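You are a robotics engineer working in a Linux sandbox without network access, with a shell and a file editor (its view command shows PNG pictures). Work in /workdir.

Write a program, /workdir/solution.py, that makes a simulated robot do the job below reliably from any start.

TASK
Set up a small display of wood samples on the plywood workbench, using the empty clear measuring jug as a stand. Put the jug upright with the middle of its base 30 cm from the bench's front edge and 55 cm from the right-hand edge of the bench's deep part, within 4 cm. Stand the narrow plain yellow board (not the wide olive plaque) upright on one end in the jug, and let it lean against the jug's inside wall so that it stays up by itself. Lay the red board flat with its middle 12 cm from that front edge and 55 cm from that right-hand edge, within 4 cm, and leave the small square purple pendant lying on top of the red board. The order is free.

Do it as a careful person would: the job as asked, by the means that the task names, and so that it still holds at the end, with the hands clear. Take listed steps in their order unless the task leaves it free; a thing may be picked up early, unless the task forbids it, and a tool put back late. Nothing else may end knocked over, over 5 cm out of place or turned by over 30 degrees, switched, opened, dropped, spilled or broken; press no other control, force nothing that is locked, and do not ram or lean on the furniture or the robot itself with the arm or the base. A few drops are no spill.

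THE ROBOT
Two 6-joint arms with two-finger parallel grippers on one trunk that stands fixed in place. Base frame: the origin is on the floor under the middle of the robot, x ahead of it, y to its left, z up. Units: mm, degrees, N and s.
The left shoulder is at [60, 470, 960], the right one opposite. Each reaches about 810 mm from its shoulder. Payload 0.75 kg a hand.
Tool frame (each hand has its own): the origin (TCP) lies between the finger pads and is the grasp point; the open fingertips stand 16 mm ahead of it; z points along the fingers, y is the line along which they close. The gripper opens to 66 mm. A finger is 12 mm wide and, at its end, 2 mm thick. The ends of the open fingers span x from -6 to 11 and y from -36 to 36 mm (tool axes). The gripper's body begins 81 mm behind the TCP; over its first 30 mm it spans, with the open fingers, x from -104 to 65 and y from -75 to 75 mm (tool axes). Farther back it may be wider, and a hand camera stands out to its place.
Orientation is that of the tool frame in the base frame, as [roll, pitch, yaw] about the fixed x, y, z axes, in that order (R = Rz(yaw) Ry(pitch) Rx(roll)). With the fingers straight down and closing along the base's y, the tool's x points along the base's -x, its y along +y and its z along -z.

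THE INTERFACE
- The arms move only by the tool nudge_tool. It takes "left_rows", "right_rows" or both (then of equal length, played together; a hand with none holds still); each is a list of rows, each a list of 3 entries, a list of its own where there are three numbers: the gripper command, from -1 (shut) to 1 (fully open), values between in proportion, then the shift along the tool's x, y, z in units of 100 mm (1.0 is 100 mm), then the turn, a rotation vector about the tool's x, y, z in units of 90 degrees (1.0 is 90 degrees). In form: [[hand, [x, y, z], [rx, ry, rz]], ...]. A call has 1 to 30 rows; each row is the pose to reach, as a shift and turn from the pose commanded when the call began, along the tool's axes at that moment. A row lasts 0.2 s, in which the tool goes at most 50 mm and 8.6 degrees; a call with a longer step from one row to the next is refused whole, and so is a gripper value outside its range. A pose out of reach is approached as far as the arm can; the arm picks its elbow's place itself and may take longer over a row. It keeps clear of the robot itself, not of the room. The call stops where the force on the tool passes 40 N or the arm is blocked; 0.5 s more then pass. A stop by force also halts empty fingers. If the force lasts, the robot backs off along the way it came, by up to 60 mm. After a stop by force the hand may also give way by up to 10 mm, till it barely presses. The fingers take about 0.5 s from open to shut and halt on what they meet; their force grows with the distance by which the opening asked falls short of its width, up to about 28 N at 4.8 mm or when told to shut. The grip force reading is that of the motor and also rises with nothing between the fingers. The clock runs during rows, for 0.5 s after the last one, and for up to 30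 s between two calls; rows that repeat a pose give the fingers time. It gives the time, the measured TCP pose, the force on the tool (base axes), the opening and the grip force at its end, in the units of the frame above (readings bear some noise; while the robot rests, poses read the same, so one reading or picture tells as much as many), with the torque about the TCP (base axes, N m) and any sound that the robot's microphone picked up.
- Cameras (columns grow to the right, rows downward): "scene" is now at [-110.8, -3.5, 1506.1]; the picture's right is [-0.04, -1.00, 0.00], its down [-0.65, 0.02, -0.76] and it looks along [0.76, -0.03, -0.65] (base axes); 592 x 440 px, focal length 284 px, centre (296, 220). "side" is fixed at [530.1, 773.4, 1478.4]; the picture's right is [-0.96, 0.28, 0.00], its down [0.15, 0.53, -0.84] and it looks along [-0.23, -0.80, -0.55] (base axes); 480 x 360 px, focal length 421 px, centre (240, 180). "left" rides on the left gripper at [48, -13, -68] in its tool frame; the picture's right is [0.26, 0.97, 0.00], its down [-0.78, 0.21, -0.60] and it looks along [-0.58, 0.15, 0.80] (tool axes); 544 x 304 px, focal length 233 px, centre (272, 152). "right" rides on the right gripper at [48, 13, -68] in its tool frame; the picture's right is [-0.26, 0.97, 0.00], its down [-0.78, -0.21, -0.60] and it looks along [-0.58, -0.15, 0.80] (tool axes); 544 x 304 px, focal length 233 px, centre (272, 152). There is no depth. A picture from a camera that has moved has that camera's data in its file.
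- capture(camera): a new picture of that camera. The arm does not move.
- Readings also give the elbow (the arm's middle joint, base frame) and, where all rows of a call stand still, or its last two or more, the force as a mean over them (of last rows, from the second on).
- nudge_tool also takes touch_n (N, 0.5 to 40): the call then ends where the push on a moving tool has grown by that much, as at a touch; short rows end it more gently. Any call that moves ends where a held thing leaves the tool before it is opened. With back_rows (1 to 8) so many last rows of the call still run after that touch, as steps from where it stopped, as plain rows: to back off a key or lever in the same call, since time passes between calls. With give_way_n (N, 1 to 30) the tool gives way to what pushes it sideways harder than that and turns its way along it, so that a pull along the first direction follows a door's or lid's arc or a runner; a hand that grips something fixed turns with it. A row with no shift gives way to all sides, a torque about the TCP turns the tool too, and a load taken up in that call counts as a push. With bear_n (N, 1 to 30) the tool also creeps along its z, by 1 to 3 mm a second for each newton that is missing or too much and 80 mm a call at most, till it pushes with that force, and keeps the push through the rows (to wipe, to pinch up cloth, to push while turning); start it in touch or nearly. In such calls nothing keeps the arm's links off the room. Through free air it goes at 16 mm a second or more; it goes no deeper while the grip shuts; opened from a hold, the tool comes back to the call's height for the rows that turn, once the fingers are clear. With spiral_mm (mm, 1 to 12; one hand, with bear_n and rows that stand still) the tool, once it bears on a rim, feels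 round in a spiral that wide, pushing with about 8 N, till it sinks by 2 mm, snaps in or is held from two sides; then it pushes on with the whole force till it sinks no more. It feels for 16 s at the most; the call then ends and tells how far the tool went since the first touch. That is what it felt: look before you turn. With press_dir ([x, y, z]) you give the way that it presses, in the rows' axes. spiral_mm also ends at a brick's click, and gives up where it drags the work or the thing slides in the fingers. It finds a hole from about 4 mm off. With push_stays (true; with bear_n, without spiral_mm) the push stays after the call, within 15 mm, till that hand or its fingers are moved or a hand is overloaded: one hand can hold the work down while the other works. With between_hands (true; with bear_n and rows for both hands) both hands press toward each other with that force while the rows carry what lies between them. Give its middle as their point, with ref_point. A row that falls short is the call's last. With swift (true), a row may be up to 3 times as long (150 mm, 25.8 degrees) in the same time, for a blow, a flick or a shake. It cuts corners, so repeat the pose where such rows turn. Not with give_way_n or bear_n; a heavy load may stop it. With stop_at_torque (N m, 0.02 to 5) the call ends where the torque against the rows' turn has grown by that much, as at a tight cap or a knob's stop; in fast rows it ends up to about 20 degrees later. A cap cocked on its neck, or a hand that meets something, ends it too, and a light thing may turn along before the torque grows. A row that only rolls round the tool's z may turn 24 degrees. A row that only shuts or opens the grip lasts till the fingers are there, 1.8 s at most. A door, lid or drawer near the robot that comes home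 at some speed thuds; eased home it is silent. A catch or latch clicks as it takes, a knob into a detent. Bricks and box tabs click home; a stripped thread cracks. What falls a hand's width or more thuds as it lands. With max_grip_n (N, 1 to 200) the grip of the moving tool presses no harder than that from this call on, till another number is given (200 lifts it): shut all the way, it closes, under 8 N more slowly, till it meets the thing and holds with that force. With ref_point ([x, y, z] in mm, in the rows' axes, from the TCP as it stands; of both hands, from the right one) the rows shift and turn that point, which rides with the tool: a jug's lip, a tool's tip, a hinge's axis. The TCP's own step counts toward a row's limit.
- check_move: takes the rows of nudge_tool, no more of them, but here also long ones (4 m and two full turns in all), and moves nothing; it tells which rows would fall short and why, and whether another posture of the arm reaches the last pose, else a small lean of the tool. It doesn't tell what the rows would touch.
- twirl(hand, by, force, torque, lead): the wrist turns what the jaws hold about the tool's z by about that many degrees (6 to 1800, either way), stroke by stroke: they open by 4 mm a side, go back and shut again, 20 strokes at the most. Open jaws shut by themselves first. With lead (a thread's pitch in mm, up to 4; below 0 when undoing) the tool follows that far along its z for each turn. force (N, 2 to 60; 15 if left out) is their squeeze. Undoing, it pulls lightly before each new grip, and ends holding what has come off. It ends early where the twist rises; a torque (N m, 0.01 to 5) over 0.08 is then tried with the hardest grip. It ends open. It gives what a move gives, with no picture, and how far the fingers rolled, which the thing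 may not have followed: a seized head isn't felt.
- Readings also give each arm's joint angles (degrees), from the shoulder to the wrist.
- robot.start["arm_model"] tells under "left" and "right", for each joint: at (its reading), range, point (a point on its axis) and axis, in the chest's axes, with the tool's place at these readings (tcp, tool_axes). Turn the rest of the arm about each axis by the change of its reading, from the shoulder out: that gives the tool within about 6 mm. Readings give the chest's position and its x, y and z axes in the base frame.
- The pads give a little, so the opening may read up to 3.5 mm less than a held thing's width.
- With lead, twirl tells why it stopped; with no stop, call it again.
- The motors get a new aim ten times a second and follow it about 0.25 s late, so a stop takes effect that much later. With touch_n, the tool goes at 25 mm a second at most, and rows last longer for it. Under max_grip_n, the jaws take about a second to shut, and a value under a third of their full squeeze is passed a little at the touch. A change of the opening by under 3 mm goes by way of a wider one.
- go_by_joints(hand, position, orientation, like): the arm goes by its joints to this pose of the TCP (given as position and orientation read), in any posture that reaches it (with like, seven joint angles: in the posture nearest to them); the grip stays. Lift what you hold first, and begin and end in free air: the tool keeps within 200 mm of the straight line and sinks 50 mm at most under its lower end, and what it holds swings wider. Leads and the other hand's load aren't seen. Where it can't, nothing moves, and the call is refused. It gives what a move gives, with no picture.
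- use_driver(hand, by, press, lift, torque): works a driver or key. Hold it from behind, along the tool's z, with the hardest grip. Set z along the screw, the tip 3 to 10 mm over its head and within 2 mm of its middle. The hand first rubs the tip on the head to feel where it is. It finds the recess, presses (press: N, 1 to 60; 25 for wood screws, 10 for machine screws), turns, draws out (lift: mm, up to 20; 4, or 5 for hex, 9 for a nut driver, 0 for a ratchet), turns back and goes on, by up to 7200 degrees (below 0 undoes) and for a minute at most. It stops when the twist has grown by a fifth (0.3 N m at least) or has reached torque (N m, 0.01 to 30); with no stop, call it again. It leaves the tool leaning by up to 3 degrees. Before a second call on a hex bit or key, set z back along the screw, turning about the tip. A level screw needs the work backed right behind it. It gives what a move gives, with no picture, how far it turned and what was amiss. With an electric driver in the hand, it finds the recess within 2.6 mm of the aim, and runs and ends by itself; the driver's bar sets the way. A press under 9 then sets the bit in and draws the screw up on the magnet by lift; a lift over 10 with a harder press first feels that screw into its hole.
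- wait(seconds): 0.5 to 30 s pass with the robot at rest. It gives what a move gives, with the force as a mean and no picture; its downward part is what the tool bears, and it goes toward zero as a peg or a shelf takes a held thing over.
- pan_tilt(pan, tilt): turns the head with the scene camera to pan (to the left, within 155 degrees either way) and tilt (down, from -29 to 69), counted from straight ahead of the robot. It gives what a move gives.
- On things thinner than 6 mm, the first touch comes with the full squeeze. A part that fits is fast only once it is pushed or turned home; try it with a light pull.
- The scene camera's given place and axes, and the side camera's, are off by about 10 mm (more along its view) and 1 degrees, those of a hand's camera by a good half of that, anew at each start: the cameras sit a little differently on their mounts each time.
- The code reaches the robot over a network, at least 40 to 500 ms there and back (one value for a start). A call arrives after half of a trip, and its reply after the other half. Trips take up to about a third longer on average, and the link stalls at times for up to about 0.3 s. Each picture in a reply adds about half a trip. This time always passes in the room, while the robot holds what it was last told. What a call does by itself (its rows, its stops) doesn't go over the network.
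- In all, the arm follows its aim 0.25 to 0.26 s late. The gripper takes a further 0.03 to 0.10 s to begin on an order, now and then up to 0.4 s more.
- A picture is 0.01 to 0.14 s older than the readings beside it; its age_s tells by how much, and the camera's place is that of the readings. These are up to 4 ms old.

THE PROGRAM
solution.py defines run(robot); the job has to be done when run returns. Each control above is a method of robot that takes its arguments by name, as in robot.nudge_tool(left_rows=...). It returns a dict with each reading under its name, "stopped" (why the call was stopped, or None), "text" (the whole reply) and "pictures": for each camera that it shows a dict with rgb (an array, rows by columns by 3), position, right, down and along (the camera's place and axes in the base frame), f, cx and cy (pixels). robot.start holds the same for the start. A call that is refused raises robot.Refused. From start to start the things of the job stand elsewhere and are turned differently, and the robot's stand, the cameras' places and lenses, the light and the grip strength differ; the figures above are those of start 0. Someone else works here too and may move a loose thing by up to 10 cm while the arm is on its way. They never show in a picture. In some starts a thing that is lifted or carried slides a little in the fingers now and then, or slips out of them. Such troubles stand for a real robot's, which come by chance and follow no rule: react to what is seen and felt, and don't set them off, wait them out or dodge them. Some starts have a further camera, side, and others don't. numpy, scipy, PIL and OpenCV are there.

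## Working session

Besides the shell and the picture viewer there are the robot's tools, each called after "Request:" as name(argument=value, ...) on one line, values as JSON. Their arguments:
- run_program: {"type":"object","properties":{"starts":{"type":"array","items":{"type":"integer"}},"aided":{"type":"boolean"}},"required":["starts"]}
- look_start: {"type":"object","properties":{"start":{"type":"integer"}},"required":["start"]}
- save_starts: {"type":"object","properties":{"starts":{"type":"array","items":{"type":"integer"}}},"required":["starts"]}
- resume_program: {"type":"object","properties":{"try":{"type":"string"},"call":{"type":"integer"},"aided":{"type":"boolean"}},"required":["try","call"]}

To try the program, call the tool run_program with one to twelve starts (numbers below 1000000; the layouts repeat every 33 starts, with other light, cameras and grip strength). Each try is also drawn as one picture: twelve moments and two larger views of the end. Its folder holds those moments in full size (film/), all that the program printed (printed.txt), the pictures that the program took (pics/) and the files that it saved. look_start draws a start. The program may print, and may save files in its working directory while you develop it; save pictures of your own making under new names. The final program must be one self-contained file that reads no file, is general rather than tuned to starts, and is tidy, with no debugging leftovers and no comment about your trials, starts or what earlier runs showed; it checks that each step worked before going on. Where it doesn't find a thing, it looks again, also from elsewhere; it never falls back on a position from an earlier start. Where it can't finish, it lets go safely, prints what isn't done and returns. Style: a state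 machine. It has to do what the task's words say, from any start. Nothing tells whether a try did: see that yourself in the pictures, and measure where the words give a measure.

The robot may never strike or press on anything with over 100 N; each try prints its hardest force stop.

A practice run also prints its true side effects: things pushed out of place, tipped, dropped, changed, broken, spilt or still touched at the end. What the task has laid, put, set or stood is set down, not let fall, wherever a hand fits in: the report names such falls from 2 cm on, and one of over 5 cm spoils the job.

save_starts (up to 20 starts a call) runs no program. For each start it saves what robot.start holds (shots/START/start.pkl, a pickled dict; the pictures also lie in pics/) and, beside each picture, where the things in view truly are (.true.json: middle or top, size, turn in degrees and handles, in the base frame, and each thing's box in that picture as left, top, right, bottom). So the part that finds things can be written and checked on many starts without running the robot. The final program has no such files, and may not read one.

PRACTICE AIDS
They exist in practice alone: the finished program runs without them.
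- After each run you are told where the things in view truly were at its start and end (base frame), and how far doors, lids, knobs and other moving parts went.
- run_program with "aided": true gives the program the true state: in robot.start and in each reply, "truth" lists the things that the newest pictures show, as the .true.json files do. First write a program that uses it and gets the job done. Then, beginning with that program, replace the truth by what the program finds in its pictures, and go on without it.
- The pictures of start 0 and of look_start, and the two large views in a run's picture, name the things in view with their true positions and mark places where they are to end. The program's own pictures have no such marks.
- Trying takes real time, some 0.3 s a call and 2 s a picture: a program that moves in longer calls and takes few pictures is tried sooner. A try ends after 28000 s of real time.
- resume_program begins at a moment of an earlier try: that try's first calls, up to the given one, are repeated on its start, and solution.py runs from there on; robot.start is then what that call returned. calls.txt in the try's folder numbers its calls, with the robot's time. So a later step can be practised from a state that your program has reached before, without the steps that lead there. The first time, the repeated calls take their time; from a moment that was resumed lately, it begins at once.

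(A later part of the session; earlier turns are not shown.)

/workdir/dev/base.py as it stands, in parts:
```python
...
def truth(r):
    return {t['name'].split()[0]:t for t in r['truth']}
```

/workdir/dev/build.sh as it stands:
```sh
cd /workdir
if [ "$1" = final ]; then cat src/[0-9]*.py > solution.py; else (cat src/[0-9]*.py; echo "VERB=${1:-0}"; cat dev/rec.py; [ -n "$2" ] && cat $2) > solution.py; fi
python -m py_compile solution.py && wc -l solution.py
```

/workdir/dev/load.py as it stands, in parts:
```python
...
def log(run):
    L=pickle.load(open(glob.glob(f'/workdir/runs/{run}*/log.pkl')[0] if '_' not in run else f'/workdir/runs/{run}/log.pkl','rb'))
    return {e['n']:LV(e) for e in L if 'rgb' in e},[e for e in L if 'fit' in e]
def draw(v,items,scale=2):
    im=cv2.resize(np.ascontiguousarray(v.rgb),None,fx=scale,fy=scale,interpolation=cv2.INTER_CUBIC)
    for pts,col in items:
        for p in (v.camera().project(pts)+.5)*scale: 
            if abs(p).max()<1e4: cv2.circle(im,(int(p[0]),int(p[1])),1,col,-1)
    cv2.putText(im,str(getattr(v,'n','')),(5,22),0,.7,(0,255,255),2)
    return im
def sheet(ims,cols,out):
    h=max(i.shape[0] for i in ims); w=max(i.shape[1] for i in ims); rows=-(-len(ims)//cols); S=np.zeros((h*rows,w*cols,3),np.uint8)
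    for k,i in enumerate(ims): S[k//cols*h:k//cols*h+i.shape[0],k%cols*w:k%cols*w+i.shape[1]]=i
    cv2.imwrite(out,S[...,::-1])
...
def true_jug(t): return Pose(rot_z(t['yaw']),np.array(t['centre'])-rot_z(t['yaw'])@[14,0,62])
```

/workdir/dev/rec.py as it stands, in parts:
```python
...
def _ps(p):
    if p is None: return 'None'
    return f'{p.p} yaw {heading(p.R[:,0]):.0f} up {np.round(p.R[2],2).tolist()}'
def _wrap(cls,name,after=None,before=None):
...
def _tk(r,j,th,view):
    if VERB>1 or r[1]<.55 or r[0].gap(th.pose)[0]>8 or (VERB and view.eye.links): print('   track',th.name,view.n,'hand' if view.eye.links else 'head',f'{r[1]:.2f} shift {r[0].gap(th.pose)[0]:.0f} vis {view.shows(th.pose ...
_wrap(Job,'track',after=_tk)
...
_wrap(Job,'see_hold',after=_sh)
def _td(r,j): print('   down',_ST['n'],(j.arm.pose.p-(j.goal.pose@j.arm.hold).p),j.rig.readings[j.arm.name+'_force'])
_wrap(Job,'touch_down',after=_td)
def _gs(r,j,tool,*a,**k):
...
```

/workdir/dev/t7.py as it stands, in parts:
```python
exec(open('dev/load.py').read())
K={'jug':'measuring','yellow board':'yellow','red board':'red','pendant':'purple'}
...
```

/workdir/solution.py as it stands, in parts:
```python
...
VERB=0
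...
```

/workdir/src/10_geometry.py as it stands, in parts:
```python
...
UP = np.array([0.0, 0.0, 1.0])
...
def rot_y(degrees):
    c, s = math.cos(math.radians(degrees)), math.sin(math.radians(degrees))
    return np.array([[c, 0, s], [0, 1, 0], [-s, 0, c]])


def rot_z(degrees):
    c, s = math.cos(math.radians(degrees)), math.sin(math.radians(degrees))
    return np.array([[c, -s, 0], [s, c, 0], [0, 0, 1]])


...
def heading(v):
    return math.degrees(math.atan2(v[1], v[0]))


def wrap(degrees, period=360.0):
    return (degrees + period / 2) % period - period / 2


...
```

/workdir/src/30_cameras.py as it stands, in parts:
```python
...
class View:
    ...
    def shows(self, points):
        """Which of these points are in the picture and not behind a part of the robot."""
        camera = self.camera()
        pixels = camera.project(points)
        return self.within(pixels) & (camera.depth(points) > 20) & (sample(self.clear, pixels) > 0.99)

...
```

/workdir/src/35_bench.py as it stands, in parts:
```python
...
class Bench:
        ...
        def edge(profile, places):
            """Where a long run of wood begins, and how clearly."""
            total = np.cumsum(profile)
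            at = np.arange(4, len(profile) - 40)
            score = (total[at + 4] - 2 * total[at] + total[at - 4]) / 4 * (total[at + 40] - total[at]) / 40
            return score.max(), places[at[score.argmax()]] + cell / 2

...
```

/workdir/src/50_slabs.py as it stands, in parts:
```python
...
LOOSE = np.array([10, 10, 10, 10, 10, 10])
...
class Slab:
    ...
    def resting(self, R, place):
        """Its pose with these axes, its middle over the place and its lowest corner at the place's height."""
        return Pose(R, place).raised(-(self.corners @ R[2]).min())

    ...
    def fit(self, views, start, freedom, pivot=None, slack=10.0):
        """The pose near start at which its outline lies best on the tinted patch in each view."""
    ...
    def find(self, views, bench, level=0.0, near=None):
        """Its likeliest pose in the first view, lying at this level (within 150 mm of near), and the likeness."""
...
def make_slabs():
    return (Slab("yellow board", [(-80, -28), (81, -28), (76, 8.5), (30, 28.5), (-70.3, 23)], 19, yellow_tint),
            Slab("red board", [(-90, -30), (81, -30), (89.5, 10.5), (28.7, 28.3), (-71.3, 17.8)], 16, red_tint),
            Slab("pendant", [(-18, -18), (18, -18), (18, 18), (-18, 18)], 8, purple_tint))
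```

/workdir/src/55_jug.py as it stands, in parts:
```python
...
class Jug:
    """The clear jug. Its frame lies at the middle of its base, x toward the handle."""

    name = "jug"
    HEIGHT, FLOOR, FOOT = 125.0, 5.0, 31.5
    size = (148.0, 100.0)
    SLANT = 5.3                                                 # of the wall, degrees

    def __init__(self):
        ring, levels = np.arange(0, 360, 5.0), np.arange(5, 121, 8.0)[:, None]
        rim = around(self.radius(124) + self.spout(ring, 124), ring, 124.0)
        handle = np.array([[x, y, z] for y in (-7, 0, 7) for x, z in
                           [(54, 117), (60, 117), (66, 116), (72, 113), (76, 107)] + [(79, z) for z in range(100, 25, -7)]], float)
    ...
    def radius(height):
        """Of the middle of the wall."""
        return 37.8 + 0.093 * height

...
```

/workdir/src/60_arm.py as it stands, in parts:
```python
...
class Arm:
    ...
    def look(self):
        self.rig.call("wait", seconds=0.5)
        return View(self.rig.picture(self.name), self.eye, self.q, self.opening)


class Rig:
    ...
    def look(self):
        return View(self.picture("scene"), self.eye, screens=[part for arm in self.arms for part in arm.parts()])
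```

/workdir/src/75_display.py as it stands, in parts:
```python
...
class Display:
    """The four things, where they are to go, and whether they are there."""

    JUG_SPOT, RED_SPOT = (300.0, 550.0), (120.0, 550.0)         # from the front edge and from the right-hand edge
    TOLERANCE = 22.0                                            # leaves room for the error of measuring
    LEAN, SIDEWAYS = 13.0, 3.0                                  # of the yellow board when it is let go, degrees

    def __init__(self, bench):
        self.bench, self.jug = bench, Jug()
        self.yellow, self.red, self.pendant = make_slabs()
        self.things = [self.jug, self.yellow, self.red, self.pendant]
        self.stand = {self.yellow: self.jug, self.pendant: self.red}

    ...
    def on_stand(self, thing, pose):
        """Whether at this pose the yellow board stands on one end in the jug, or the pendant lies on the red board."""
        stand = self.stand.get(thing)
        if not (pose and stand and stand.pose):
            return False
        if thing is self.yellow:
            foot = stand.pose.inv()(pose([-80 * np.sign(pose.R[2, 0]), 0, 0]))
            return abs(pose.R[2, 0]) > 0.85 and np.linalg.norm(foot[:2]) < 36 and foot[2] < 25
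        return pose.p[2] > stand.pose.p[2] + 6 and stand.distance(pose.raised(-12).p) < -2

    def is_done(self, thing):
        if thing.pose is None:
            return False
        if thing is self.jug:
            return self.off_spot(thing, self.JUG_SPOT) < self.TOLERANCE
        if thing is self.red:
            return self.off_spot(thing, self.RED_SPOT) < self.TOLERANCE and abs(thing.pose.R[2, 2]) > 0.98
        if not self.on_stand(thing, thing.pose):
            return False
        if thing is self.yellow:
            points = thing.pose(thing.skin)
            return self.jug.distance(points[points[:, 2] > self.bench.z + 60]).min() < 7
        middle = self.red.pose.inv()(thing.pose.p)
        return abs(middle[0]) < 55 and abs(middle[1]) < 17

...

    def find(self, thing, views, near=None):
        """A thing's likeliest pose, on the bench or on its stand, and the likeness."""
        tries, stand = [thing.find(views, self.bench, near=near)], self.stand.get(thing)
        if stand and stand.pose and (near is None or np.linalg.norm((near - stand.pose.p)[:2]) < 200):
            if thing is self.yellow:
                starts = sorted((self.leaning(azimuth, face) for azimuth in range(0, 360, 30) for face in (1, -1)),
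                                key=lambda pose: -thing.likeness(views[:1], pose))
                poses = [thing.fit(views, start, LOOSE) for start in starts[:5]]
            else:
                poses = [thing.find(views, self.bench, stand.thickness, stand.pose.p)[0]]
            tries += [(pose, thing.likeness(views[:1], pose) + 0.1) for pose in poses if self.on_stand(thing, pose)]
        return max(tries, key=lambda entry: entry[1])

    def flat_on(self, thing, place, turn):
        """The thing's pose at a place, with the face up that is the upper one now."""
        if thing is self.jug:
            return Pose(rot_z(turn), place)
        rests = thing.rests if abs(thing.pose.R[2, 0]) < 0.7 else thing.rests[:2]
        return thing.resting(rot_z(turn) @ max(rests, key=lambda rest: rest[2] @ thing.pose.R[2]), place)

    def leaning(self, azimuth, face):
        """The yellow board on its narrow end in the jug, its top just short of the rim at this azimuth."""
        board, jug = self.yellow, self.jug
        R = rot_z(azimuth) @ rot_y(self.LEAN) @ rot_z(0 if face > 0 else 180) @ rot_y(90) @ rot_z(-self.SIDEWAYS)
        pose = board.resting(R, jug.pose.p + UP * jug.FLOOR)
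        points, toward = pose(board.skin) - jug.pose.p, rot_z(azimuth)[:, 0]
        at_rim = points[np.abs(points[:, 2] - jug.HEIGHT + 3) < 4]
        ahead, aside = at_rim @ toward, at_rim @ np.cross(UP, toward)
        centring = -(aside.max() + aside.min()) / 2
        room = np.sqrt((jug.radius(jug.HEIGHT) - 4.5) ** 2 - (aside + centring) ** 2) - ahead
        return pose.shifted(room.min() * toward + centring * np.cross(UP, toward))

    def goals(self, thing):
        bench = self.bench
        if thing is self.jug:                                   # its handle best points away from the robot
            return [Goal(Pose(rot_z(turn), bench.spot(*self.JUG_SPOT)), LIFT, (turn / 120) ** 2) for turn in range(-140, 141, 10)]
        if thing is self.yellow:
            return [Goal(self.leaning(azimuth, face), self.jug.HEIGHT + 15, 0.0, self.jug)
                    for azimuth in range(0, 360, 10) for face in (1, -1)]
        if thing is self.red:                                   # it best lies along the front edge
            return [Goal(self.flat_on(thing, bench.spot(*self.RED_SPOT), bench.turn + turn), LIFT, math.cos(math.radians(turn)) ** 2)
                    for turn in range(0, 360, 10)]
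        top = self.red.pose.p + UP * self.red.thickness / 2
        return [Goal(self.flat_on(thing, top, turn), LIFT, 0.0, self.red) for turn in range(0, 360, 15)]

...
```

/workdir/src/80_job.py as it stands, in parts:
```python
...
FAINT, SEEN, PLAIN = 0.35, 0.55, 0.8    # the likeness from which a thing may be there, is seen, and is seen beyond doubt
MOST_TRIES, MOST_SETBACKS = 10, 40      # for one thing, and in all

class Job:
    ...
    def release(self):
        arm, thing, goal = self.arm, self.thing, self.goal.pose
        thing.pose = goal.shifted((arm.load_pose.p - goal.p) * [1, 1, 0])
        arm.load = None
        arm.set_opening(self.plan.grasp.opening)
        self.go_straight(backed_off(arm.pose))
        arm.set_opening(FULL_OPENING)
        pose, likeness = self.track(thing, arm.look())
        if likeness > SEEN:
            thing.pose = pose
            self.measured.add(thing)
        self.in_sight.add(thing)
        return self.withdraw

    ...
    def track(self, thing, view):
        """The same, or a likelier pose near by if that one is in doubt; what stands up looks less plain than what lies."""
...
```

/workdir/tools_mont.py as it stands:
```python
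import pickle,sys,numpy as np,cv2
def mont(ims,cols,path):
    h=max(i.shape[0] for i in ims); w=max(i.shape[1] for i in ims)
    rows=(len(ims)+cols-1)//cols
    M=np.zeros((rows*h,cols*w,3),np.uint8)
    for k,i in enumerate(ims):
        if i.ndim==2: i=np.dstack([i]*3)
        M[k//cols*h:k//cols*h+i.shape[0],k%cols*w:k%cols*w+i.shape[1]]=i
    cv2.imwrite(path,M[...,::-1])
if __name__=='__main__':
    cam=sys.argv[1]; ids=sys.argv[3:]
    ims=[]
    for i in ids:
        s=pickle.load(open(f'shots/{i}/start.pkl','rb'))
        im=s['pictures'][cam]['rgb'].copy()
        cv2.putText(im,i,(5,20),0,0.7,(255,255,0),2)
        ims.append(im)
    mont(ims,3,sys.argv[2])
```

View /workdir/v/a.png

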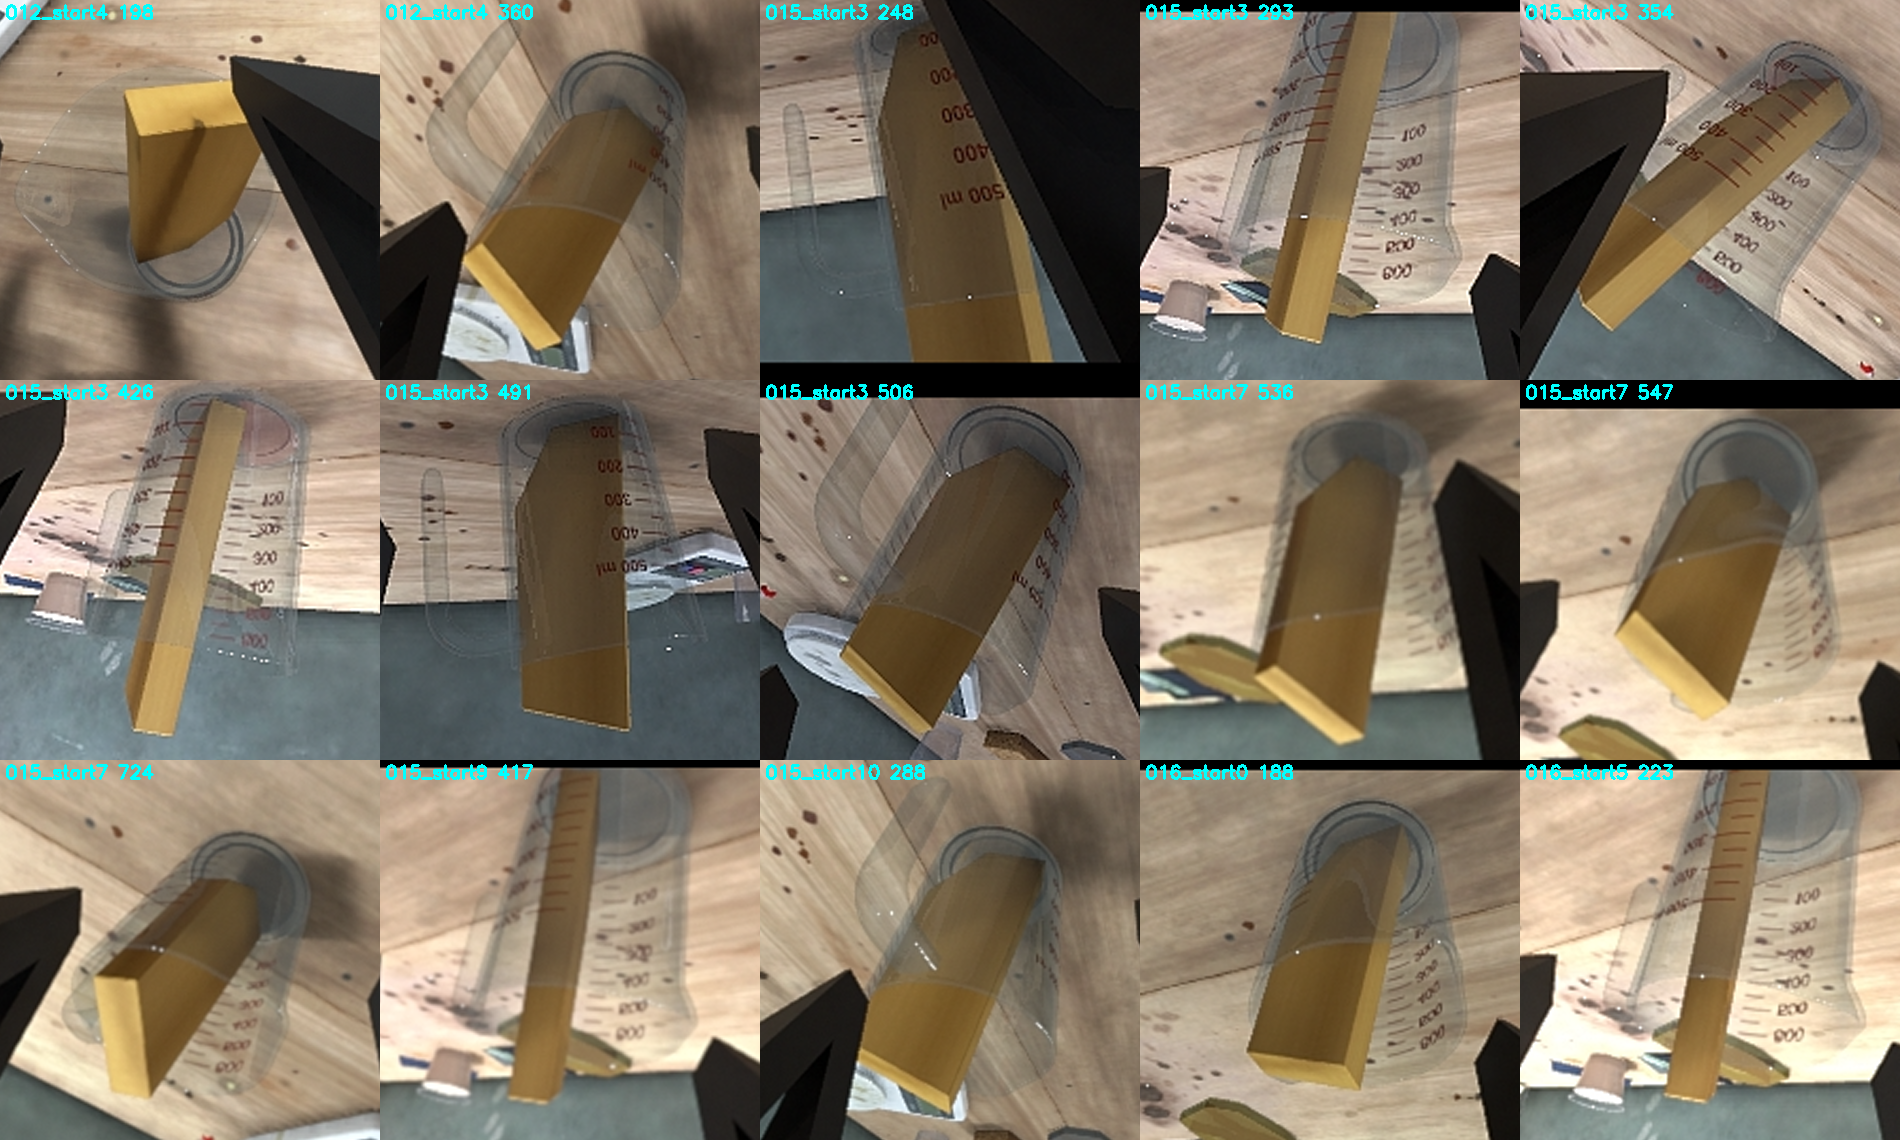

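```bash
cd /workdir && cat > /tmp/p.py <<'E'
import sys; sys.path.insert(0,'dev'); from ed import *
sub('75','''            return abs(pose.R[2, 0]) > 0.85 and np.linalg.norm(foot[:2]) < 36 and foot[2] < 25''','''            return abs(pose.R[2, 0]) > 0.85 and np.linalg.norm(foot[:2]) < 42 and foot[2] < 30''')
cut('75','        if thing is self.yellow:\n            points = thing.pose(thing.skin)','        middle = self.red','''        if thing is self.yellow:                                # on its slanted end it stands only by leaning
            return True
''')
cut('75','    def find(self, thing, views, near=None):','    def flat_on','''    def find(self, thing, views, near=None):
        """A thing's likeliest pose, on the bench or on its stand, and the likeness in the first view."""
        pose, likeness = thing.find(views, self.bench, near=near)
        stand = self.stand.get(thing)
        if not (stand and stand.pose and (near is None or np.linalg.norm((near - stand.pose.p)[:2]) < 200)):
            return pose, likeness
        if thing is self.yellow:
            starts = sorted(self.ways_to_lean(), key=lambda start: -thing.likeness(views, start))
            others = [thing.fit(views, start, LOOSE) for start in starts[:6]]
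        else:
            others = [thing.find(views, self.bench, stand.thickness, stand.pose.p)[0]]
        tries = [(thing.likeness(views, other) + 0.08, other) for other in others if self.on_stand(thing, other)]
        _, pose = max(tries + [(thing.likeness(views, pose), pose)], key=lambda entry: entry[0])
        return pose, thing.likeness(views[:1], pose)

''')
sub('75','''    def goals(self, thing):''','''    def ways_to_lean(self):
        """Poses of the yellow board in the jug, with a face against the wall or an edge."""
        jug, on_edge = self.jug, rot_y(90) @ rot_z(-self.LEAN)
        return ([self.leaning(azimuth, face) for azimuth in range(0, 360, 30) for face in (1, -1)]
                + [self.yellow.resting(rot_z(turn) @ on_edge, jug.pose.p + rot_z(turn) @ [aside, 9, jug.FLOOR])
                   for turn in range(0, 360, 20) for aside in (-13, 0, 13)])

    def goals(self, thing):''')
sub('75','jug.radius(jug.HEIGHT) - 4.5','jug.radius(jug.HEIGHT) - 7')
sub('55','125.0, 5.0, 31.5','125.0, 3.5, 31.5')
cut('80','        pose, likeness = self.track(thing, arm.look())','        self.in_sight.add(thing)\n        return self.withdraw','')
sub('80','MOST_TRIES, MOST_SETBACKS = 10, 40 ','MOST_TRIES, MOST_SETBACKS = 14, 40 ')
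E
python /tmp/p.py; cat > dev/t8.py <<'E'
exec(open('dev/load.py').read())
for run in sys.argv[1:]:
    V,_=log(run); k=0
    for n,v in V.items():
        t=v.truth.get('yellow')
        if not(t and t['centre'][2]>960 and not v.e['load'] and n+1 in V and v.eye.links and v.shows(np.array([t['centre']])+np.outer([-70,0,60],UP)).mean()>.6): continue
        D=Display(v.bench); D.jug.pose=v.poses['jug']; j=true_jug(v.truth['measuring'])
        if np.linalg.norm(D.jug.pose.p-j.p)>25: D.jug.pose=j
        k+=1
        if k>4: break
        t0=time.time(); p,l=D.find(D.yellow,[v,V[n+1]],np.array(t['centre'])); t1=time.time()-t0; ph,lh=D.find(D.yellow,[V[n+1]],np.array(t['centre']))
        print(run,n,f'{l:.2f}',(p.p-t['centre']).round(),round(wrap(heading(p.R[:,0])-t['yaw'])),p.R[2].round(2),D.on_stand(D.yellow,p),'vis',v.shows(p(D.yellow.skin)).mean().round(2),f'| head {lh:.2f}',(ph.p-t['centre']).round(),D.on_stand(D.yellow,ph),round(t1,1))
E
python dev/t8.py 012_start4 015_start3 015_start7 015_start9 015_start10 > /tmp/a.txt & python dev/t8.py 016_start{0,1,2,5,8,12} > /tmp/b.txt; wait; cat /tmp/a.txt /tmp/b.txt
```

```text
012_start4 205 0.81 [-6.  4.  4.] -3 [-0.97 -0.04  0.23] True vis 0.65 | head 0.89 [0. 2. 0.] True 5.3
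012_start4 267 0.95 [ 3.  2. -4.] 4 [-0.97 -0.25  0.01] True vis 1.0 | head 0.82 [-21.   8.   6.] True 5.2
012_start4 360 0.87 [-1.  4. -2.] -3 [-0.97 -0.24 -0.04] True vis 0.95 | head 0.89 [0. 2. 0.] True 4.4
012_start4 385 0.20 [ 3.  1. -2.] -2 [-0.98 -0.21 -0.03] True vis 0.59 | head 0.85 [ 3.  1. -1.] True 3.1
015_start3 254 0.86 [-2. -1. -0.] -8 [-0.99 -0.15 -0.03] True vis 0.95 | head 0.81 [ 2. -1. -3.] True 3.0
015_start3 293 0.76 [ 1. -1. -1.] -1 [-0.99 -0.14 -0.02] True vis 0.95 | head 0.76 [ 2. -0. -2.] True 3.1
015_start3 300 0.83 [-1. -1. -1.] -5 [-0.99 -0.14 -0.03] True vis 1.0 | head 0.77 [ 2. -0. -1.] True 3.0
015_start3 348 0.82 [-3. -1.  0.] -10 [-0.99 -0.14 -0.03] True vis 1.0 | head 0.81 [ 1. -1. -3.] True 4.8
015_start7 480 0.45 [ 6.  8. 10.] 2 [-0.97  0.26 -0.01] True vis 1.0 | head 0.75 [ 3.  4. -1.] True 4.1
015_start7 536 0.81 [ 0.  3. -0.] -5 [-0.98 -0.21  0.02] True vis 1.0 | head 0.78 [ 4.  5. -2.] True 5.4
015_start7 540 0.87 [ 4.  2. -6.] 3 [-0.98 -0.18  0.02] True vis 1.0 | head 0.72 [-3.  3. -9.] True 4.5
015_start7 547 0.83 [-2.  7. -0.] -14 [-0.97 -0.22  0.05] True vis 1.0 | head 0.78 [ 5.  5. -3.] True 3.6
015_start9 369 0.78 [ 1. -7.  3.] -5 [-0.99 -0.14 -0.02] True vis 0.63 | head 0.84 [-11.  -4.   3.] True 3.4
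015_start9 417 0.74 [ 2. -8.  1.] 5 [-1.   -0.09  0.01] True vis 1.0 | head 0.82 [ 9. -8. -4.] True 5.8
015_start10 233 0.88 [0. 4. 0.] -3 [-0.99 -0.13 -0.01] True vis 0.69 | head 0.85 [ 7.  4. -5.] True 5.9
015_start10 288 0.84 [ 0.  5. -2.] -8 [-0.99 -0.14 -0.02] True vis 0.89 | head 0.85 [-15.   6.   2.] True 4.9
015_start10 387 0.84 [ 1.  5. -2.] -6 [-0.99 -0.14 -0.02] True vis 0.92 | head 0.84 [ 8.  3. -5.] True 5.2
016_start0 188 0.76 [ 1.  0. -2.] -4 [-0.99 -0.14 -0.  ] True vis 1.0 | head 0.80 [ 15.   5. -10.] True 5.3
016_start2 197 0.92 [ 5.  8. -1.] 0 [-0.97 -0.15  0.2 ] True vis 0.97 | head 0.90 [7. 8. 0.] True 5.5
016_start5 223 0.71 [1. 5. 1.] 2 [-0.99 -0.11  0.01] True vis 0.96 | head 0.82 [ 9.  6. -5.] True 3.3
016_start12 196 0.78 [-5. -0.  3.] -5 [-0.98  0.03  0.22] True vis 0.67 | head 0.80 [10. -3. -7.] True 3.3
```

```bash
cd /workdir && sed -i 's/r\[0\].gap(th.pose)\[0\]>8 or/r[0].gap(th.pose)[0]>13 or/' dev/rec.py && python - <<'E'
s=open('/workdir/dev/rec.py').read()
s=s.replace("def _td(r,j): print(","def _td(r,j):\n    if VERB or np.linalg.norm(j.arm.pose.p-(j.goal.pose@j.arm.hold).p)>3.5: print(")
s=s.replace("return f'{p.p} yaw {heading(p.R[:,0]):.0f} up {np.round(p.R[2],2).tolist()}'","return f'{p.p.round().astype(int).tolist()} yaw {heading(p.R[:,0]):.0f}'+('' if p.R[2,2]>.999 else f' up {np.round(p.R[2],2).tolist()}')")
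open('/workdir/dev/rec.py','w').write(s)
E
bash dev/build.sh 0
```

```text
1830 solution.py
```

Request:
run_program(starts=[6,11,13,14,15,16], aided=true)

```text
start 6: the program ran to its end; ended at 741 s after 340 calls; force stops 0; side effects: none; picture: runs/017_start6/film.png
truly, at the start (base frame, mm): measuring jug middle [480.0, 56.0, 962.0], turned -90.0 degrees; workbench top [590.0, 63.0, 900.0], turned -90.0 degrees; yellow hardwood offcut middle [319.0, -146.0, 909.0], turned -44.0 degrees; red hardwood offcut middle [518.0, -341.0, 908.0], turned 146.0 degrees; purple pendant blank middle [279.0, 209.0, 904.0], turned -69.0 degrees; blue six-sided coaster middle [565.0, 430.0, 905.0], turned -75.0 degrees; round amber coaster middle [555.0, 635.0, 905.0], turned -20.0 degrees
truly, at the end (base frame, mm): measuring jug middle [526.0, -53.0, 962.0], turned -90.0 degrees; workbench top [590.0, 63.0, 900.0], turned -90.0 degrees; yellow hardwood offcut middle [531.0, -55.0, 980.0], turned 155.0 degrees; red hardwood offcut middle [344.0, -38.0, 908.0], turned -98.0 degrees; purple pendant blank middle [345.0, -39.0, 920.0], turned -90.0 degrees; blue six-sided coaster middle [565.0, 430.0, 905.0], turned -75.0 degrees; round amber coaster middle [555.0, 635.0, 905.0], turned -20.0 degrees
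truly, parts that move: blue scale tare button slides from 0 (shut) to 2 (open) mm: -0 at the start, -0 to -0 on the way, -0 at the end; pink scale power button slides from 0 (shut) to 2 (open) mm: -0 at the start, -0 to -0 on the way, -0 at the end
[81 t235] choose jug
   plan jug right hold [ 82.8   0.  102.5] [-0.81, 0.0, -0.59] goal [528, -32, 900] yaw -90
[134 t348] choose jug
[141 t364] choose yellow board
   plan yellow board right hold [-64.7  -2.3   8.1] [0.37, 0.01, -0.93] goal [524, -49, 983] yaw 93 up [-0.97, -0.05, -0.22]
   confirm FAIL 148 0.17 [320, -143, 909] yaw -44 TRUE [375.0, -157.0, 909.0] yaw -45.0 tilt 0
approach: the yellow board is no longer where it was
[148 t382] recover yellow board
   track yellow board 153 head 0.93 shift 60 vis 1.00 [379, -154, 909] yaw -45 TRUE [375.0, -157.0, 909.0] yaw -45.0 tilt 0
   watch: moved 153 ['yellow board']
[153 t396] choose yellow board
   plan yellow board right hold [-58.1  -2.2  10.2] [0.21, 0.01, -0.98] goal [526, -50, 983] yaw 103 up [-0.97, -0.05, -0.22]
[221 t511] choose yellow board
[228 t530] choose red board
   plan red board right hold [-1.9 -2.5 11.7] [-0.21, -0.01, -0.98] goal [348, -33, 908] yaw -89
[283 t623] choose red board
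[290 t643] choose pendant
   plan pendant left hold [-0.  -0.9 16.6] [0.0, -0.37, -0.93] goal [346, -35, 920] yaw 45
[333 t711] choose pendant
The display is set up.
END calls 340 t 740.1 setbacks 1 cpu 99
    jug [526, -36, 900] yaw -90 TRUE [526.0, -39.0, 900.0] yaw -90.0 tilt 0
    yellow board [533, -50, 980] yaw 152 up [-0.99, -0.13, -0.01] TRUE [531.0, -55.0, 980.0] yaw 155.0 tilt 90
    red board [346, -35, 908] yaw -99 TRUE [344.0, -38.0, 908.0] yaw -98.0 tilt 0
    pendant [345, -34, 920] yaw 45 TRUE [345.0, -39.0, 920.0] yaw -90.0 tilt 0

start 11: the program ran to its end; ended at 737 s after 314 calls; force stops 0; side effects: none; picture: runs/017_start11/film.png
truly, at the start (base frame, mm): measuring jug middle [480.0, 156.0, 962.0], turned -90.0 degrees; workbench top [590.0, 163.0, 900.0], turned -90.0 degrees; yellow hardwood offcut middle [328.0, -79.0, 909.0], turned 48.0 degrees; red hardwood offcut middle [448.0, -259.0, 908.0], turned -172.0 degrees; purple pendant blank middle [355.0, 222.0, 904.0], turned 56.0 degrees; blue six-sided coaster middle [565.0, 530.0, 905.0], turned -75.0 degrees; round amber coaster middle [555.0, 735.0, 905.0], turned -20.0 degrees
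truly, at the end (base frame, mm): measuring jug middle [534.0, 56.0, 962.0], turned -58.0 degrees; workbench top [590.0, 163.0, 900.0], turned -90.0 degrees; yellow hardwood offcut middle [523.0, 56.0, 979.0], turned 98.0 degrees; red hardwood offcut middle [346.0, 64.0, 908.0], turned -109.0 degrees; purple pendant blank middle [347.0, 64.0, 920.0], turned 45.0 degrees; blue six-sided coaster middle [565.0, 530.0, 905.0], turned -75.0 degrees; round amber coaster middle [555.0, 735.0, 905.0], turned -20.0 degrees
truly, parts that move: blue scale tare button slides from 0 (shut) to 2 (open) mm: -0 at the start, -0 to -0 on the way, -0 at the end; pink scale power button slides from 0 (shut) to 2 (open) mm: -0 at the start, -0 to -0 on the way, -0 at the end
[80 t240] choose jug
   plan jug left hold [ -9.5 -47.9 116. ] [0.56, 0.03, -0.83] goal [536, 62, 900] yaw -60
[122 t341] choose jug
[129 t358] choose yellow board
   plan yellow board right hold [-58.1  -2.2  10.2] [0.21, 0.01, -0.98] goal [522, 60, 983] yaw 43 up [-0.97, -0.05, -0.22]
   track yellow board 187 head 0.74 shift 18 vis 1.00 [534, 53, 982] yaw 81 up [-0.98, -0.13, -0.13] TRUE [523.0, 56.0, 979.0] yaw 98.0 tilt 90
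   watch: moved 187 ['yellow board']
[187 t465] choose yellow board
[194 t484] choose red board
   plan red board right hold [14.1 -1.6 12.6] [-0.37, -0.02, -0.93] goal [356, 62, 908] yaw -110
   confirm FAIL 207 0.33 [454, -263, 908] yaw -173 TRUE [489.0, -226.0, 908.0] yaw -172.0 tilt 0
approach: the red board is no longer where it was
[207 t509] recover red board
   track red board 211 head 0.85 shift 54 vis 1.00 [498, -230, 908] yaw -173 TRUE [489.0, -226.0, 908.0] yaw -172.0 tilt 0
   watch: moved 211 ['red board']
[211 t518] choose red board
   plan red board right hold [-0.9 -2.4 12.6] [-0.37, -0.02, -0.93] goal [356, 62, 908] yaw -110
[258 t608] choose red board
[265 t630] choose pendant
   plan pendant left hold [-0.  3. 14.] [0.0, 0.0, -1.0] goal [356, 64, 920] yaw 0
[307 t709] choose pendant
The display is set up.
END calls 314 t 736.0 setbacks 1 cpu 99
    jug [534, 67, 900] yaw -54 TRUE [527.0, 68.0, 900.0] yaw -58.0 tilt 0
    yellow board [535, 53, 978] yaw 94 up [-0.98, -0.19, -0.03] TRUE [523.0, 56.0, 979.0] yaw 98.0 tilt 90
    red board [356, 64, 908] yaw -111 TRUE [346.0, 64.0, 908.0] yaw -109.0 tilt 0
    pendant [354, 65, 920] yaw 90 TRUE [347.0, 64.0, 920.0] yaw 45.0 tilt 0

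start 13: the program ran to its end; ended at 744 s after 290 calls; force stops 0; side effects: none; picture: runs/017_start13/film.png
truly, at the start (base frame, mm): measuring jug middle [480.0, 156.0, 962.0], turned -90.0 degrees; workbench top [590.0, 163.0, 900.0], turned -90.0 degrees; yellow hardwood offcut middle [336.0, -93.0, 909.0], turned -109.0 degrees; red hardwood offcut middle [479.0, -295.0, 908.0], turned 81.0 degrees; purple pendant blank middle [346.0, 315.0, 904.0], turned -1.0 degrees; blue six-sided coaster middle [565.0, 530.0, 905.0], turned -75.0 degrees; round amber coaster middle [555.0, 735.0, 905.0], turned -20.0 degrees
truly, at the end (base frame, mm): measuring jug middle [535.0, 54.0, 962.0], turned -58.0 degrees; workbench top [590.0, 163.0, 900.0], turned -90.0 degrees; yellow hardwood offcut middle [511.0, 62.0, 980.0], turned 66.0 degrees; red hardwood offcut middle [350.0, 64.0, 908.0], turned 82.0 degrees; purple pendant blank middle [347.0, 65.0, 920.0], turned -16.0 degrees; blue six-sided coaster middle [565.0, 530.0, 905.0], turned -75.0 degrees; round amber coaster middle [555.0, 735.0, 905.0], turned -20.0 degrees
truly, parts that move: pink scale power button slides from 0 (shut) to 2 (open) mm: -0 at the start, -0 to -0 on the way, -0 at the end; blue scale tare button slides from 0 (shut) to 2 (open) mm: -0 at the start, -0 to -0 on the way, -0 at the end
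[80 t249] choose jug
   plan jug left hold [ -9.5 -47.9 116. ] [0.56, 0.03, -0.83] goal [533, 67, 900] yaw -60
   confirm 91 0.69 shift 0.9 [483, 173, 900] yaw -89 TRUE [480.0, 170.0, 900.0] yaw -90.0 tilt 0
[119 t353] choose jug
[126 t370] choose yellow board
   plan yellow board left hold [-59.1  -2.2  11.1] [0.37, 0.01, -0.93] goal [518, 71, 983] yaw 13 up [-0.97, -0.05, -0.22]
[181 t493] choose yellow board
[188 t515] choose red board
   plan red board right hold [-22.6  -3.5   9.6] [0.37, 0.02, -0.93] goal [353, 66, 908] yaw 80
[235 t608] choose red board
[242 t627] choose pendant
   plan pendant left hold [-3. -0. 14.] [0.0, 0.0, -1.0] goal [351, 67, 920] yaw 0
[283 t712] choose pendant
The display is set up.
END calls 290 t 742.6 setbacks 0 cpu 98
    jug [531, 71, 900] yaw -58 TRUE [528.0, 66.0, 900.0] yaw -58.0 tilt 0
    yellow board [519, 63, 975] yaw 67 up [-0.99, -0.13, 0.01] TRUE [511.0, 62.0, 980.0] yaw 66.0 tilt 90
    red board [351, 67, 908] yaw 81 TRUE [350.0, 64.0, 908.0] yaw 82.0 tilt 0
    pendant [350, 68, 920] yaw 31 TRUE [347.0, 65.0, 920.0] yaw -16.0 tilt 0

start 14: the program ran to its end; ended at 598 s after 287 calls; force stops 0; side effects: none; picture: runs/017_start14/film.png
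truly, at the start (base frame, mm): measuring jug middle [480.0, 56.0, 962.0], turned -90.0 degrees; workbench top [590.0, 63.0, 900.0], turned -90.0 degrees; yellow hardwood offcut middle [400.0, -146.0, 909.0], turned 84.0 degrees; red hardwood offcut middle [533.0, -359.0, 908.0], turned -158.0 degrees; purple pendant blank middle [286.0, 108.0, 904.0], turned -8.0 degrees; blue six-sided coaster middle [565.0, 430.0, 905.0], turned -75.0 degrees; round amber coaster middle [555.0, 635.0, 905.0], turned -20.0 degrees
truly, at the end (base frame, mm): measuring jug middle [528.0, -47.0, 962.0], turned -89.0 degrees; workbench top [590.0, 63.0, 900.0], turned -90.0 degrees; yellow hardwood offcut middle [515.0, -34.0, 980.0], turned 31.0 degrees; red hardwood offcut middle [344.0, -35.0, 908.0], turned -88.0 degrees; purple pendant blank middle [347.0, -35.0, 920.0], turned -14.0 degrees; blue six-sided coaster middle [565.0, 430.0, 905.0], turned -75.0 degrees; round amber coaster middle [555.0, 635.0, 905.0], turned -20.0 degrees
truly, parts that move: blue scale tare button slides from 0 (shut) to 2 (open) mm: -0 at the start, -0 to -0 on the way, -0 at the end; pink scale power button slides from 0 (shut) to 2 (open) mm: -0 at the start, -0 to -0 on the way, -0 at the end
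[78 t203] choose jug
   plan jug right hold [ 82.8   0.  102.5] [-0.81, 0.0, -0.59] goal [533, -38, 900] yaw -90
[121 t304] choose jug
[128 t319] choose yellow board
   plan yellow board right hold [-64.   -2.3   8.6] [0.21, 0.01, -0.98] goal [520, -38, 983] yaw 13 up [-0.97, -0.05, -0.22]
[180 t407] choose yellow board
[187 t422] choose red board
   plan red board right hold [-1.9 -2.5 11.7] [-0.21, -0.01, -0.98] goal [353, -37, 908] yaw -90
[229 t488] choose red board
[236 t504] choose pendant
   plan pendant left hold [-0.  -0.9 16.6] [0.0, -0.37, -0.93] goal [353, -38, 920] yaw 30
[280 t570] choose pendant
The display is set up.
END calls 287 t 597.8 setbacks 0 cpu 105
    jug [534, -38, 900] yaw -91 TRUE [528.0, -33.0, 900.0] yaw -89.0 tilt 0
    yellow board [522, -38, 979] yaw 30 up [-0.96, -0.17, -0.2] TRUE [515.0, -34.0, 980.0] yaw 31.0 tilt 102
    red board [353, -38, 908] yaw -91 TRUE [344.0, -35.0, 908.0] yaw -88.0 tilt 0
    pendant [354, -37, 920] yaw 30 TRUE [347.0, -35.0, 920.0] yaw -14.0 tilt 0

start 15: the program ran to its end; ended at 693 s after 319 calls; force stops 0; side effects: none; picture: runs/017_start15/film.png
truly, at the start (base frame, mm): measuring jug middle [480.0, 156.0, 962.0], turned -90.0 degrees; workbench top [590.0, 163.0, 900.0], turned -90.0 degrees; yellow hardwood offcut middle [520.0, -137.0, 909.0], turned 15.0 degrees; red hardwood offcut middle [364.0, -383.0, 908.0], turned -159.0 degrees; purple pendant blank middle [426.0, 319.0, 904.0], turned -95.0 degrees; blue six-sided coaster middle [565.0, 530.0, 905.0], turned -75.0 degrees; round amber coaster middle [555.0, 735.0, 905.0], turned -20.0 degrees
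truly, at the end (base frame, mm): measuring jug middle [540.0, 58.0, 962.0], turned -54.0 degrees; workbench top [590.0, 163.0, 900.0], turned -90.0 degrees; yellow hardwood offcut middle [517.0, 63.0, 980.0], turned 52.0 degrees; red hardwood offcut middle [346.0, 64.0, 908.0], turned -108.0 degrees; purple pendant blank middle [349.0, 62.0, 920.0], turned -135.0 degrees; blue six-sided coaster middle [565.0, 530.0, 905.0], turned -75.0 degrees; round amber coaster middle [555.0, 735.0, 905.0], turned -20.0 degrees
truly, parts that move: blue scale tare button slides from 0 (shut) to 2 (open) mm: -0 at the start, -0 to -0 on the way, -0 at the end; pink scale power button slides from 0 (shut) to 2 (open) mm: -0 at the start, -0 to -0 on the way, -0 at the end
[79 t207] choose jug
   plan jug left hold [ -9.5 -47.9 116. ] [0.56, 0.03, -0.83] goal [530, 62, 900] yaw -60
[128 t312] choose jug
[135 t326] choose yellow board
   plan yellow board right hold [-64.   -2.3   8.6] [0.21, 0.01, -0.98] goal [528, 57, 983] yaw 83 up [-0.97, -0.05, -0.22]
   confirm FAIL 143 0.04 [522, -138, 909] yaw 15 TRUE [499.0, -205.0, 909.0] yaw 17.0 tilt 0
approach: the yellow board is no longer where it was
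[143 t352] recover yellow board
   track yellow board 148 head 0.89 shift 71 vis 1.00 [503, -206, 909] yaw 17 TRUE [499.0, -205.0, 909.0] yaw 17.0 tilt 0
   watch: moved 148 ['yellow board']
[148 t366] choose yellow board
   plan yellow board right hold [-58.1  -2.2  10.2] [0.21, 0.01, -0.98] goal [521, 63, 983] yaw 43 up [-0.97, -0.05, -0.22]
[212 t479] choose yellow board
   examine 216 right 0.59 [521, 64, 979] yaw 52 up [-0.97, -0.16, -0.16] TRUE [517.0, 63.0, 980.0] yaw 52.0 tilt 100
[219 t502] choose red board
   plan red board right hold [14.1 -1.6 12.6] [-0.37, -0.02, -0.93] goal [350, 62, 908] yaw -110
[264 t578] choose red board
[271 t600] choose pendant
   plan pendant left hold [ 0.  3. 14.] [-0.0, 0.0, -1.0] goal [350, 61, 920] yaw 0
[312 t667] choose pendant
The display is set up.
END calls 319 t 692.4 setbacks 1 cpu 134
    jug [533, 70, 900] yaw -53 TRUE [532.0, 69.0, 900.0] yaw -54.0 tilt 0
    yellow board [521, 64, 979] yaw 52 up [-0.97, -0.16, -0.16] TRUE [517.0, 63.0, 980.0] yaw 52.0 tilt 100
    red board [350, 61, 908] yaw -110 TRUE [346.0, 64.0, 908.0] yaw -108.0 tilt 0
    pendant [349, 63, 920] yaw 92 TRUE [349.0, 62.0, 920.0] yaw -135.0 tilt 0

start 16: the program ran to its end; ended at 757 s after 369 calls; force stops 0; side effects: none; picture: runs/017_start16/film.png
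truly, at the start (base frame, mm): measuring jug middle [530.0, 156.0, 962.0], turned -90.0 degrees; workbench top [640.0, 163.0, 900.0], turned -90.0 degrees; yellow hardwood offcut middle [402.0, -47.0, 909.0], turned 146.0 degrees; red hardwood offcut middle [498.0, -287.0, 908.0], turned 151.0 degrees; purple pendant blank middle [429.0, 301.0, 904.0], turned -130.0 degrees; blue six-sided coaster middle [615.0, 530.0, 905.0], turned -75.0 degrees
truly, at the end (base frame, mm): measuring jug middle [583.0, 46.0, 962.0], turned -66.0 degrees; workbench top [640.0, 163.0, 900.0], turned -90.0 degrees; yellow hardwood offcut middle [563.0, 53.0, 980.0], turned 59.0 degrees; red hardwood offcut middle [394.0, 64.0, 908.0], turned -119.0 degrees; purple pendant blank middle [394.0, 59.0, 920.0], turned -150.0 degrees; blue six-sided coaster middle [615.0, 530.0, 905.0], turned -75.0 degrees
truly, parts that move: blue scale tare button slides from 0 (shut) to 2 (open) mm: -0 at the start, -0 to -0 on the way, -0 at the end; pink scale power button slides from 0 (shut) to 2 (open) mm: -0 at the start, -0 to -0 on the way, -0 at the end
 -65 TRUE [577.0, 59.0, 900.0] yaw -66.0 tilt 0
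[126 t311] choose yellow board
   plan yellow board right hold [-3.   0.1 13.5] [0.0, -0.16, -0.99] goal [351, -111, 909] yaw -90
lift: the yellow board is not in the fingers (they are 46 mm apart)
[144 t356] recover yellow board
   track jug 149 head 0.45 shift 4 vis 1.00 [582, 59, 900] yaw -65 TRUE [577.0, 59.0, 900.0] yaw -66.0 tilt 0
[149 t367] choose yellow board
   plan yellow board right hold [12.   0.5 13.5] [0.0, -0.16, -0.99] goal [351, -111, 909] yaw -90
   track jug 180 head 0.45 shift 4 vis 1.00 [582, 59, 900] yaw -65 TRUE [577.0, 59.0, 900.0] yaw -66.0 tilt 0
   track jug 197 head 0.45 shift 4 vis 1.00 [581, 59, 900] yaw -65 TRUE [577.0, 59.0, 900.0] yaw -66.0 tilt 0
[197 t449] choose yellow board
   plan yellow board left hold [-64.7  -2.3   8.1] [0.37, 0.01, -0.93] goal [569, 58, 983] yaw 3 up [-0.97, -0.05, -0.22]
   track jug 260 head 0.50 shift 6 vis 1.00 [579, 61, 900] yaw -62 TRUE [577.0, 59.0, 900.0] yaw -66.0 tilt 0
[260 t548] choose yellow board
   track jug 267 head 0.52 shift 6 vis 1.00 [580, 60, 900] yaw -62 TRUE [577.0, 59.0, 900.0] yaw -66.0 tilt 0
[267 t570] choose red board
   plan red board right hold [-0.1 -2.4 12.9] [-0.5, -0.03, -0.87] goal [402, 59, 908] yaw -121
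   track jug 289 head 0.51 shift 6 vis 1.00 [579, 60, 900] yaw -62 TRUE [577.0, 59.0, 900.0] yaw -66.0 tilt 0
   track jug 309 head 0.50 shift 6 vis 1.00 [579, 60, 900] yaw -62 TRUE [577.0, 59.0, 900.0] yaw -66.0 tilt 0
[309 t638] choose red board
   track jug 316 head 0.51 shift 5 vis 1.00 [581, 60, 900] yaw -63 TRUE [577.0, 59.0, 900.0] yaw -66.0 tilt 0
[316 t657] choose pendant
   plan pendant left hold [-4.  -0.  14.1] [0.21, 0.0, -0.98] goal [399, 58, 920] yaw -15
   track jug 337 head 0.52 shift 5 vis 1.00 [580, 60, 900] yaw -62 TRUE [577.0, 59.0, 900.0] yaw -66.0 tilt 0
   track jug 362 head 0.51 shift 6 vis 1.00 [580, 60, 900] yaw -62 TRUE [577.0, 59.0, 900.0] yaw -66.0 tilt 0
[362 t728] choose pendant
   track jug 369 head 0.51 shift 6 vis 1.00 [580, 60, 900] yaw -63 TRUE [577.0, 59.0, 900.0] yaw -66.0 tilt 0
The display is set up.
END calls 369 t 756.6 setbacks 1 cpu 122
    jug [582, 55, 900] yaw -63 TRUE [577.0, 59.0, 900.0] yaw -66.0 tilt 0
    yellow board [569, 50, 978] yaw 54 up [-0.99, -0.15, -0.0] TRUE [563.0, 53.0, 980.0] yaw 59.0 tilt 90
    red board [399, 58, 908] yaw -121 TRUE [394.0, 64.0, 908.0] yaw -119.0 tilt 0
    pendant [398, 56, 920] yaw 76 TRUE [394.0, 59.0, 920.0] yaw -150.0 tilt 0
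```

```bash
cd /workdir; head -22 runs/017_start16/printed.txt | cut -c1-200; sed -n 136,147p runs/017_start16/calls.txt | cut -c1-200; cat > /tmp/q.py <<'E'
exec(open('dev/load.py').read())
V,_=log('017_start16'); print([ (n,v.truth['yellow']['centre'],v.truth['yellow']['yaw'],v.truth['yellow']['tilt']) for n,v in V.items() if 125<n<185])
Y=make_slabs()[0]
ns=[n for n in V if 130<n<182]
sheet([draw(V[n],[(V[n].poses['yellow board'](Y.corners),(255,0,0))],1) for n in ns],4,'v/a.png')
E
python /tmp/q.py
```

```text
[79 t204] choose jug
   plan jug left hold [  3.  -48.9 116.5] [0.65, 0.18, -0.74] goal [582, 57, 900] yaw -70
   confirm 92 0.69 shift 0.5 [536, 167, 900] yaw -90 TRUE [530.0, 170.0, 900.0] yaw -90.0 tilt 0
   track jug 119 head 0.45 shift 5 vis 1.00 [581, 60, 900] yaw -72 TRUE [577.0, 59.0, 900.0] yaw -66.0 tilt 0
[119 t297] choose jug
   track jug 126 head 0.47 shift 4 vis 1.00 [582, 59, 900] yaw -65 TRUE [577.0, 59.0, 900.0] yaw -66.0 tilt 0
[126 t311] choose yellow board
   plan yellow board right hold [-3.   0.1 13.5] [0.0, -0.16, -0.99] goal [351, -111, 909] yaw -90
lift: the yellow board is not in the fingers (they are 46 mm apart)
[144 t356] recover yellow board
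   track jug 149 head 0.45 shift 4 vis 1.00 [582, 59, 900] yaw -65 TRUE [577.0, 59.0, 900.0] yaw -66.0 tilt 0
[149 t367] choose yellow board
   plan yellow board right hold [12.   0.5 13.5] [0.0, -0.16, -0.99] goal [351, -111, 909] yaw -90
   track jug 180 head 0.45 shift 4 vis 1.00 [582, 59, 900] yaw -65 TRUE [577.0, 59.0, 900.0] yaw -66.0 tilt 0
   track jug 197 head 0.45 shift 4 vis 1.00 [581, 59, 900] yaw -65 TRUE [577.0, 59.0, 900.0] yaw -66.0 tilt 0
[197 t449] choose yellow board
   plan yellow board left hold [-64.7  -2.3   8.1] [0.37, 0.01, -0.93] goal [569, 58, 983] yaw 3 up [-0.97, -0.05, -0.22]
   track jug 260 head 0.50 shift 6 vis 1.00 [579, 61, 900] yaw -62 TRUE [577.0, 59.0, 900.0] yaw -66.0 tilt 0
[260 t548] choose yellow board
   track jug 267 head 0.52 shift 6 vis 1.00 [580, 60, 900] yaw -62 TRUE [577.0, 59.0, 900.0] yaw -66.0 tilt 0
[267 t570] choose red board
   plan red board right hold [-0.1 -2.4 12.9] [-0.5, -0.03, -0.87] goal [402, 59, 908] yaw -121
136 347.3 s nudge_tool
137 348.4 s wait
138 348.4 s capture
139 349.4 s nudge_tool
140 351.2 s nudge_tool
141 352.0 s nudge_tool
142 352.7 s nudge_tool
143 354.2 s nudge_tool
144 356.0 s nudge_tool
145 357.3 s nudge_tool
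146 359.5 s nudge_tool
147 365.9 s nudge_tool
[(126, [402.0, -47.0, 909.0], 146.0, 0), (129, [402.0, -47.0, 909.0], 146.0, 0), (130, [402.0, -47.0, 909.0], 146.0, 0), (135, [402.0, -47.0, 909.0], 146.0, 0), (138, [402.0, -47.0, 909.0], 146.0, 0), (149, [403.0, -44.0, 909.0], 143.0, 0), (152, [403.0, -44.0, 909.0], 143.0, 0), (153, [403.0, -44.0, 909.0], 143.0, 0), (157, [403.0, -44.0, 909.0], 143.0, 0), (164, [403.0, -44.0, 909.0], 143.0, 0), (173, [404.0, -42.0, 936.0], 142.0, 0), (174, [404.0, -42.0, 936.0], 142.0, 0), (179, [346.0, -111.0, 939.0], -90.0, 1), (180, [346.0, -111.0, 939.0], -90.0, 1)]
```

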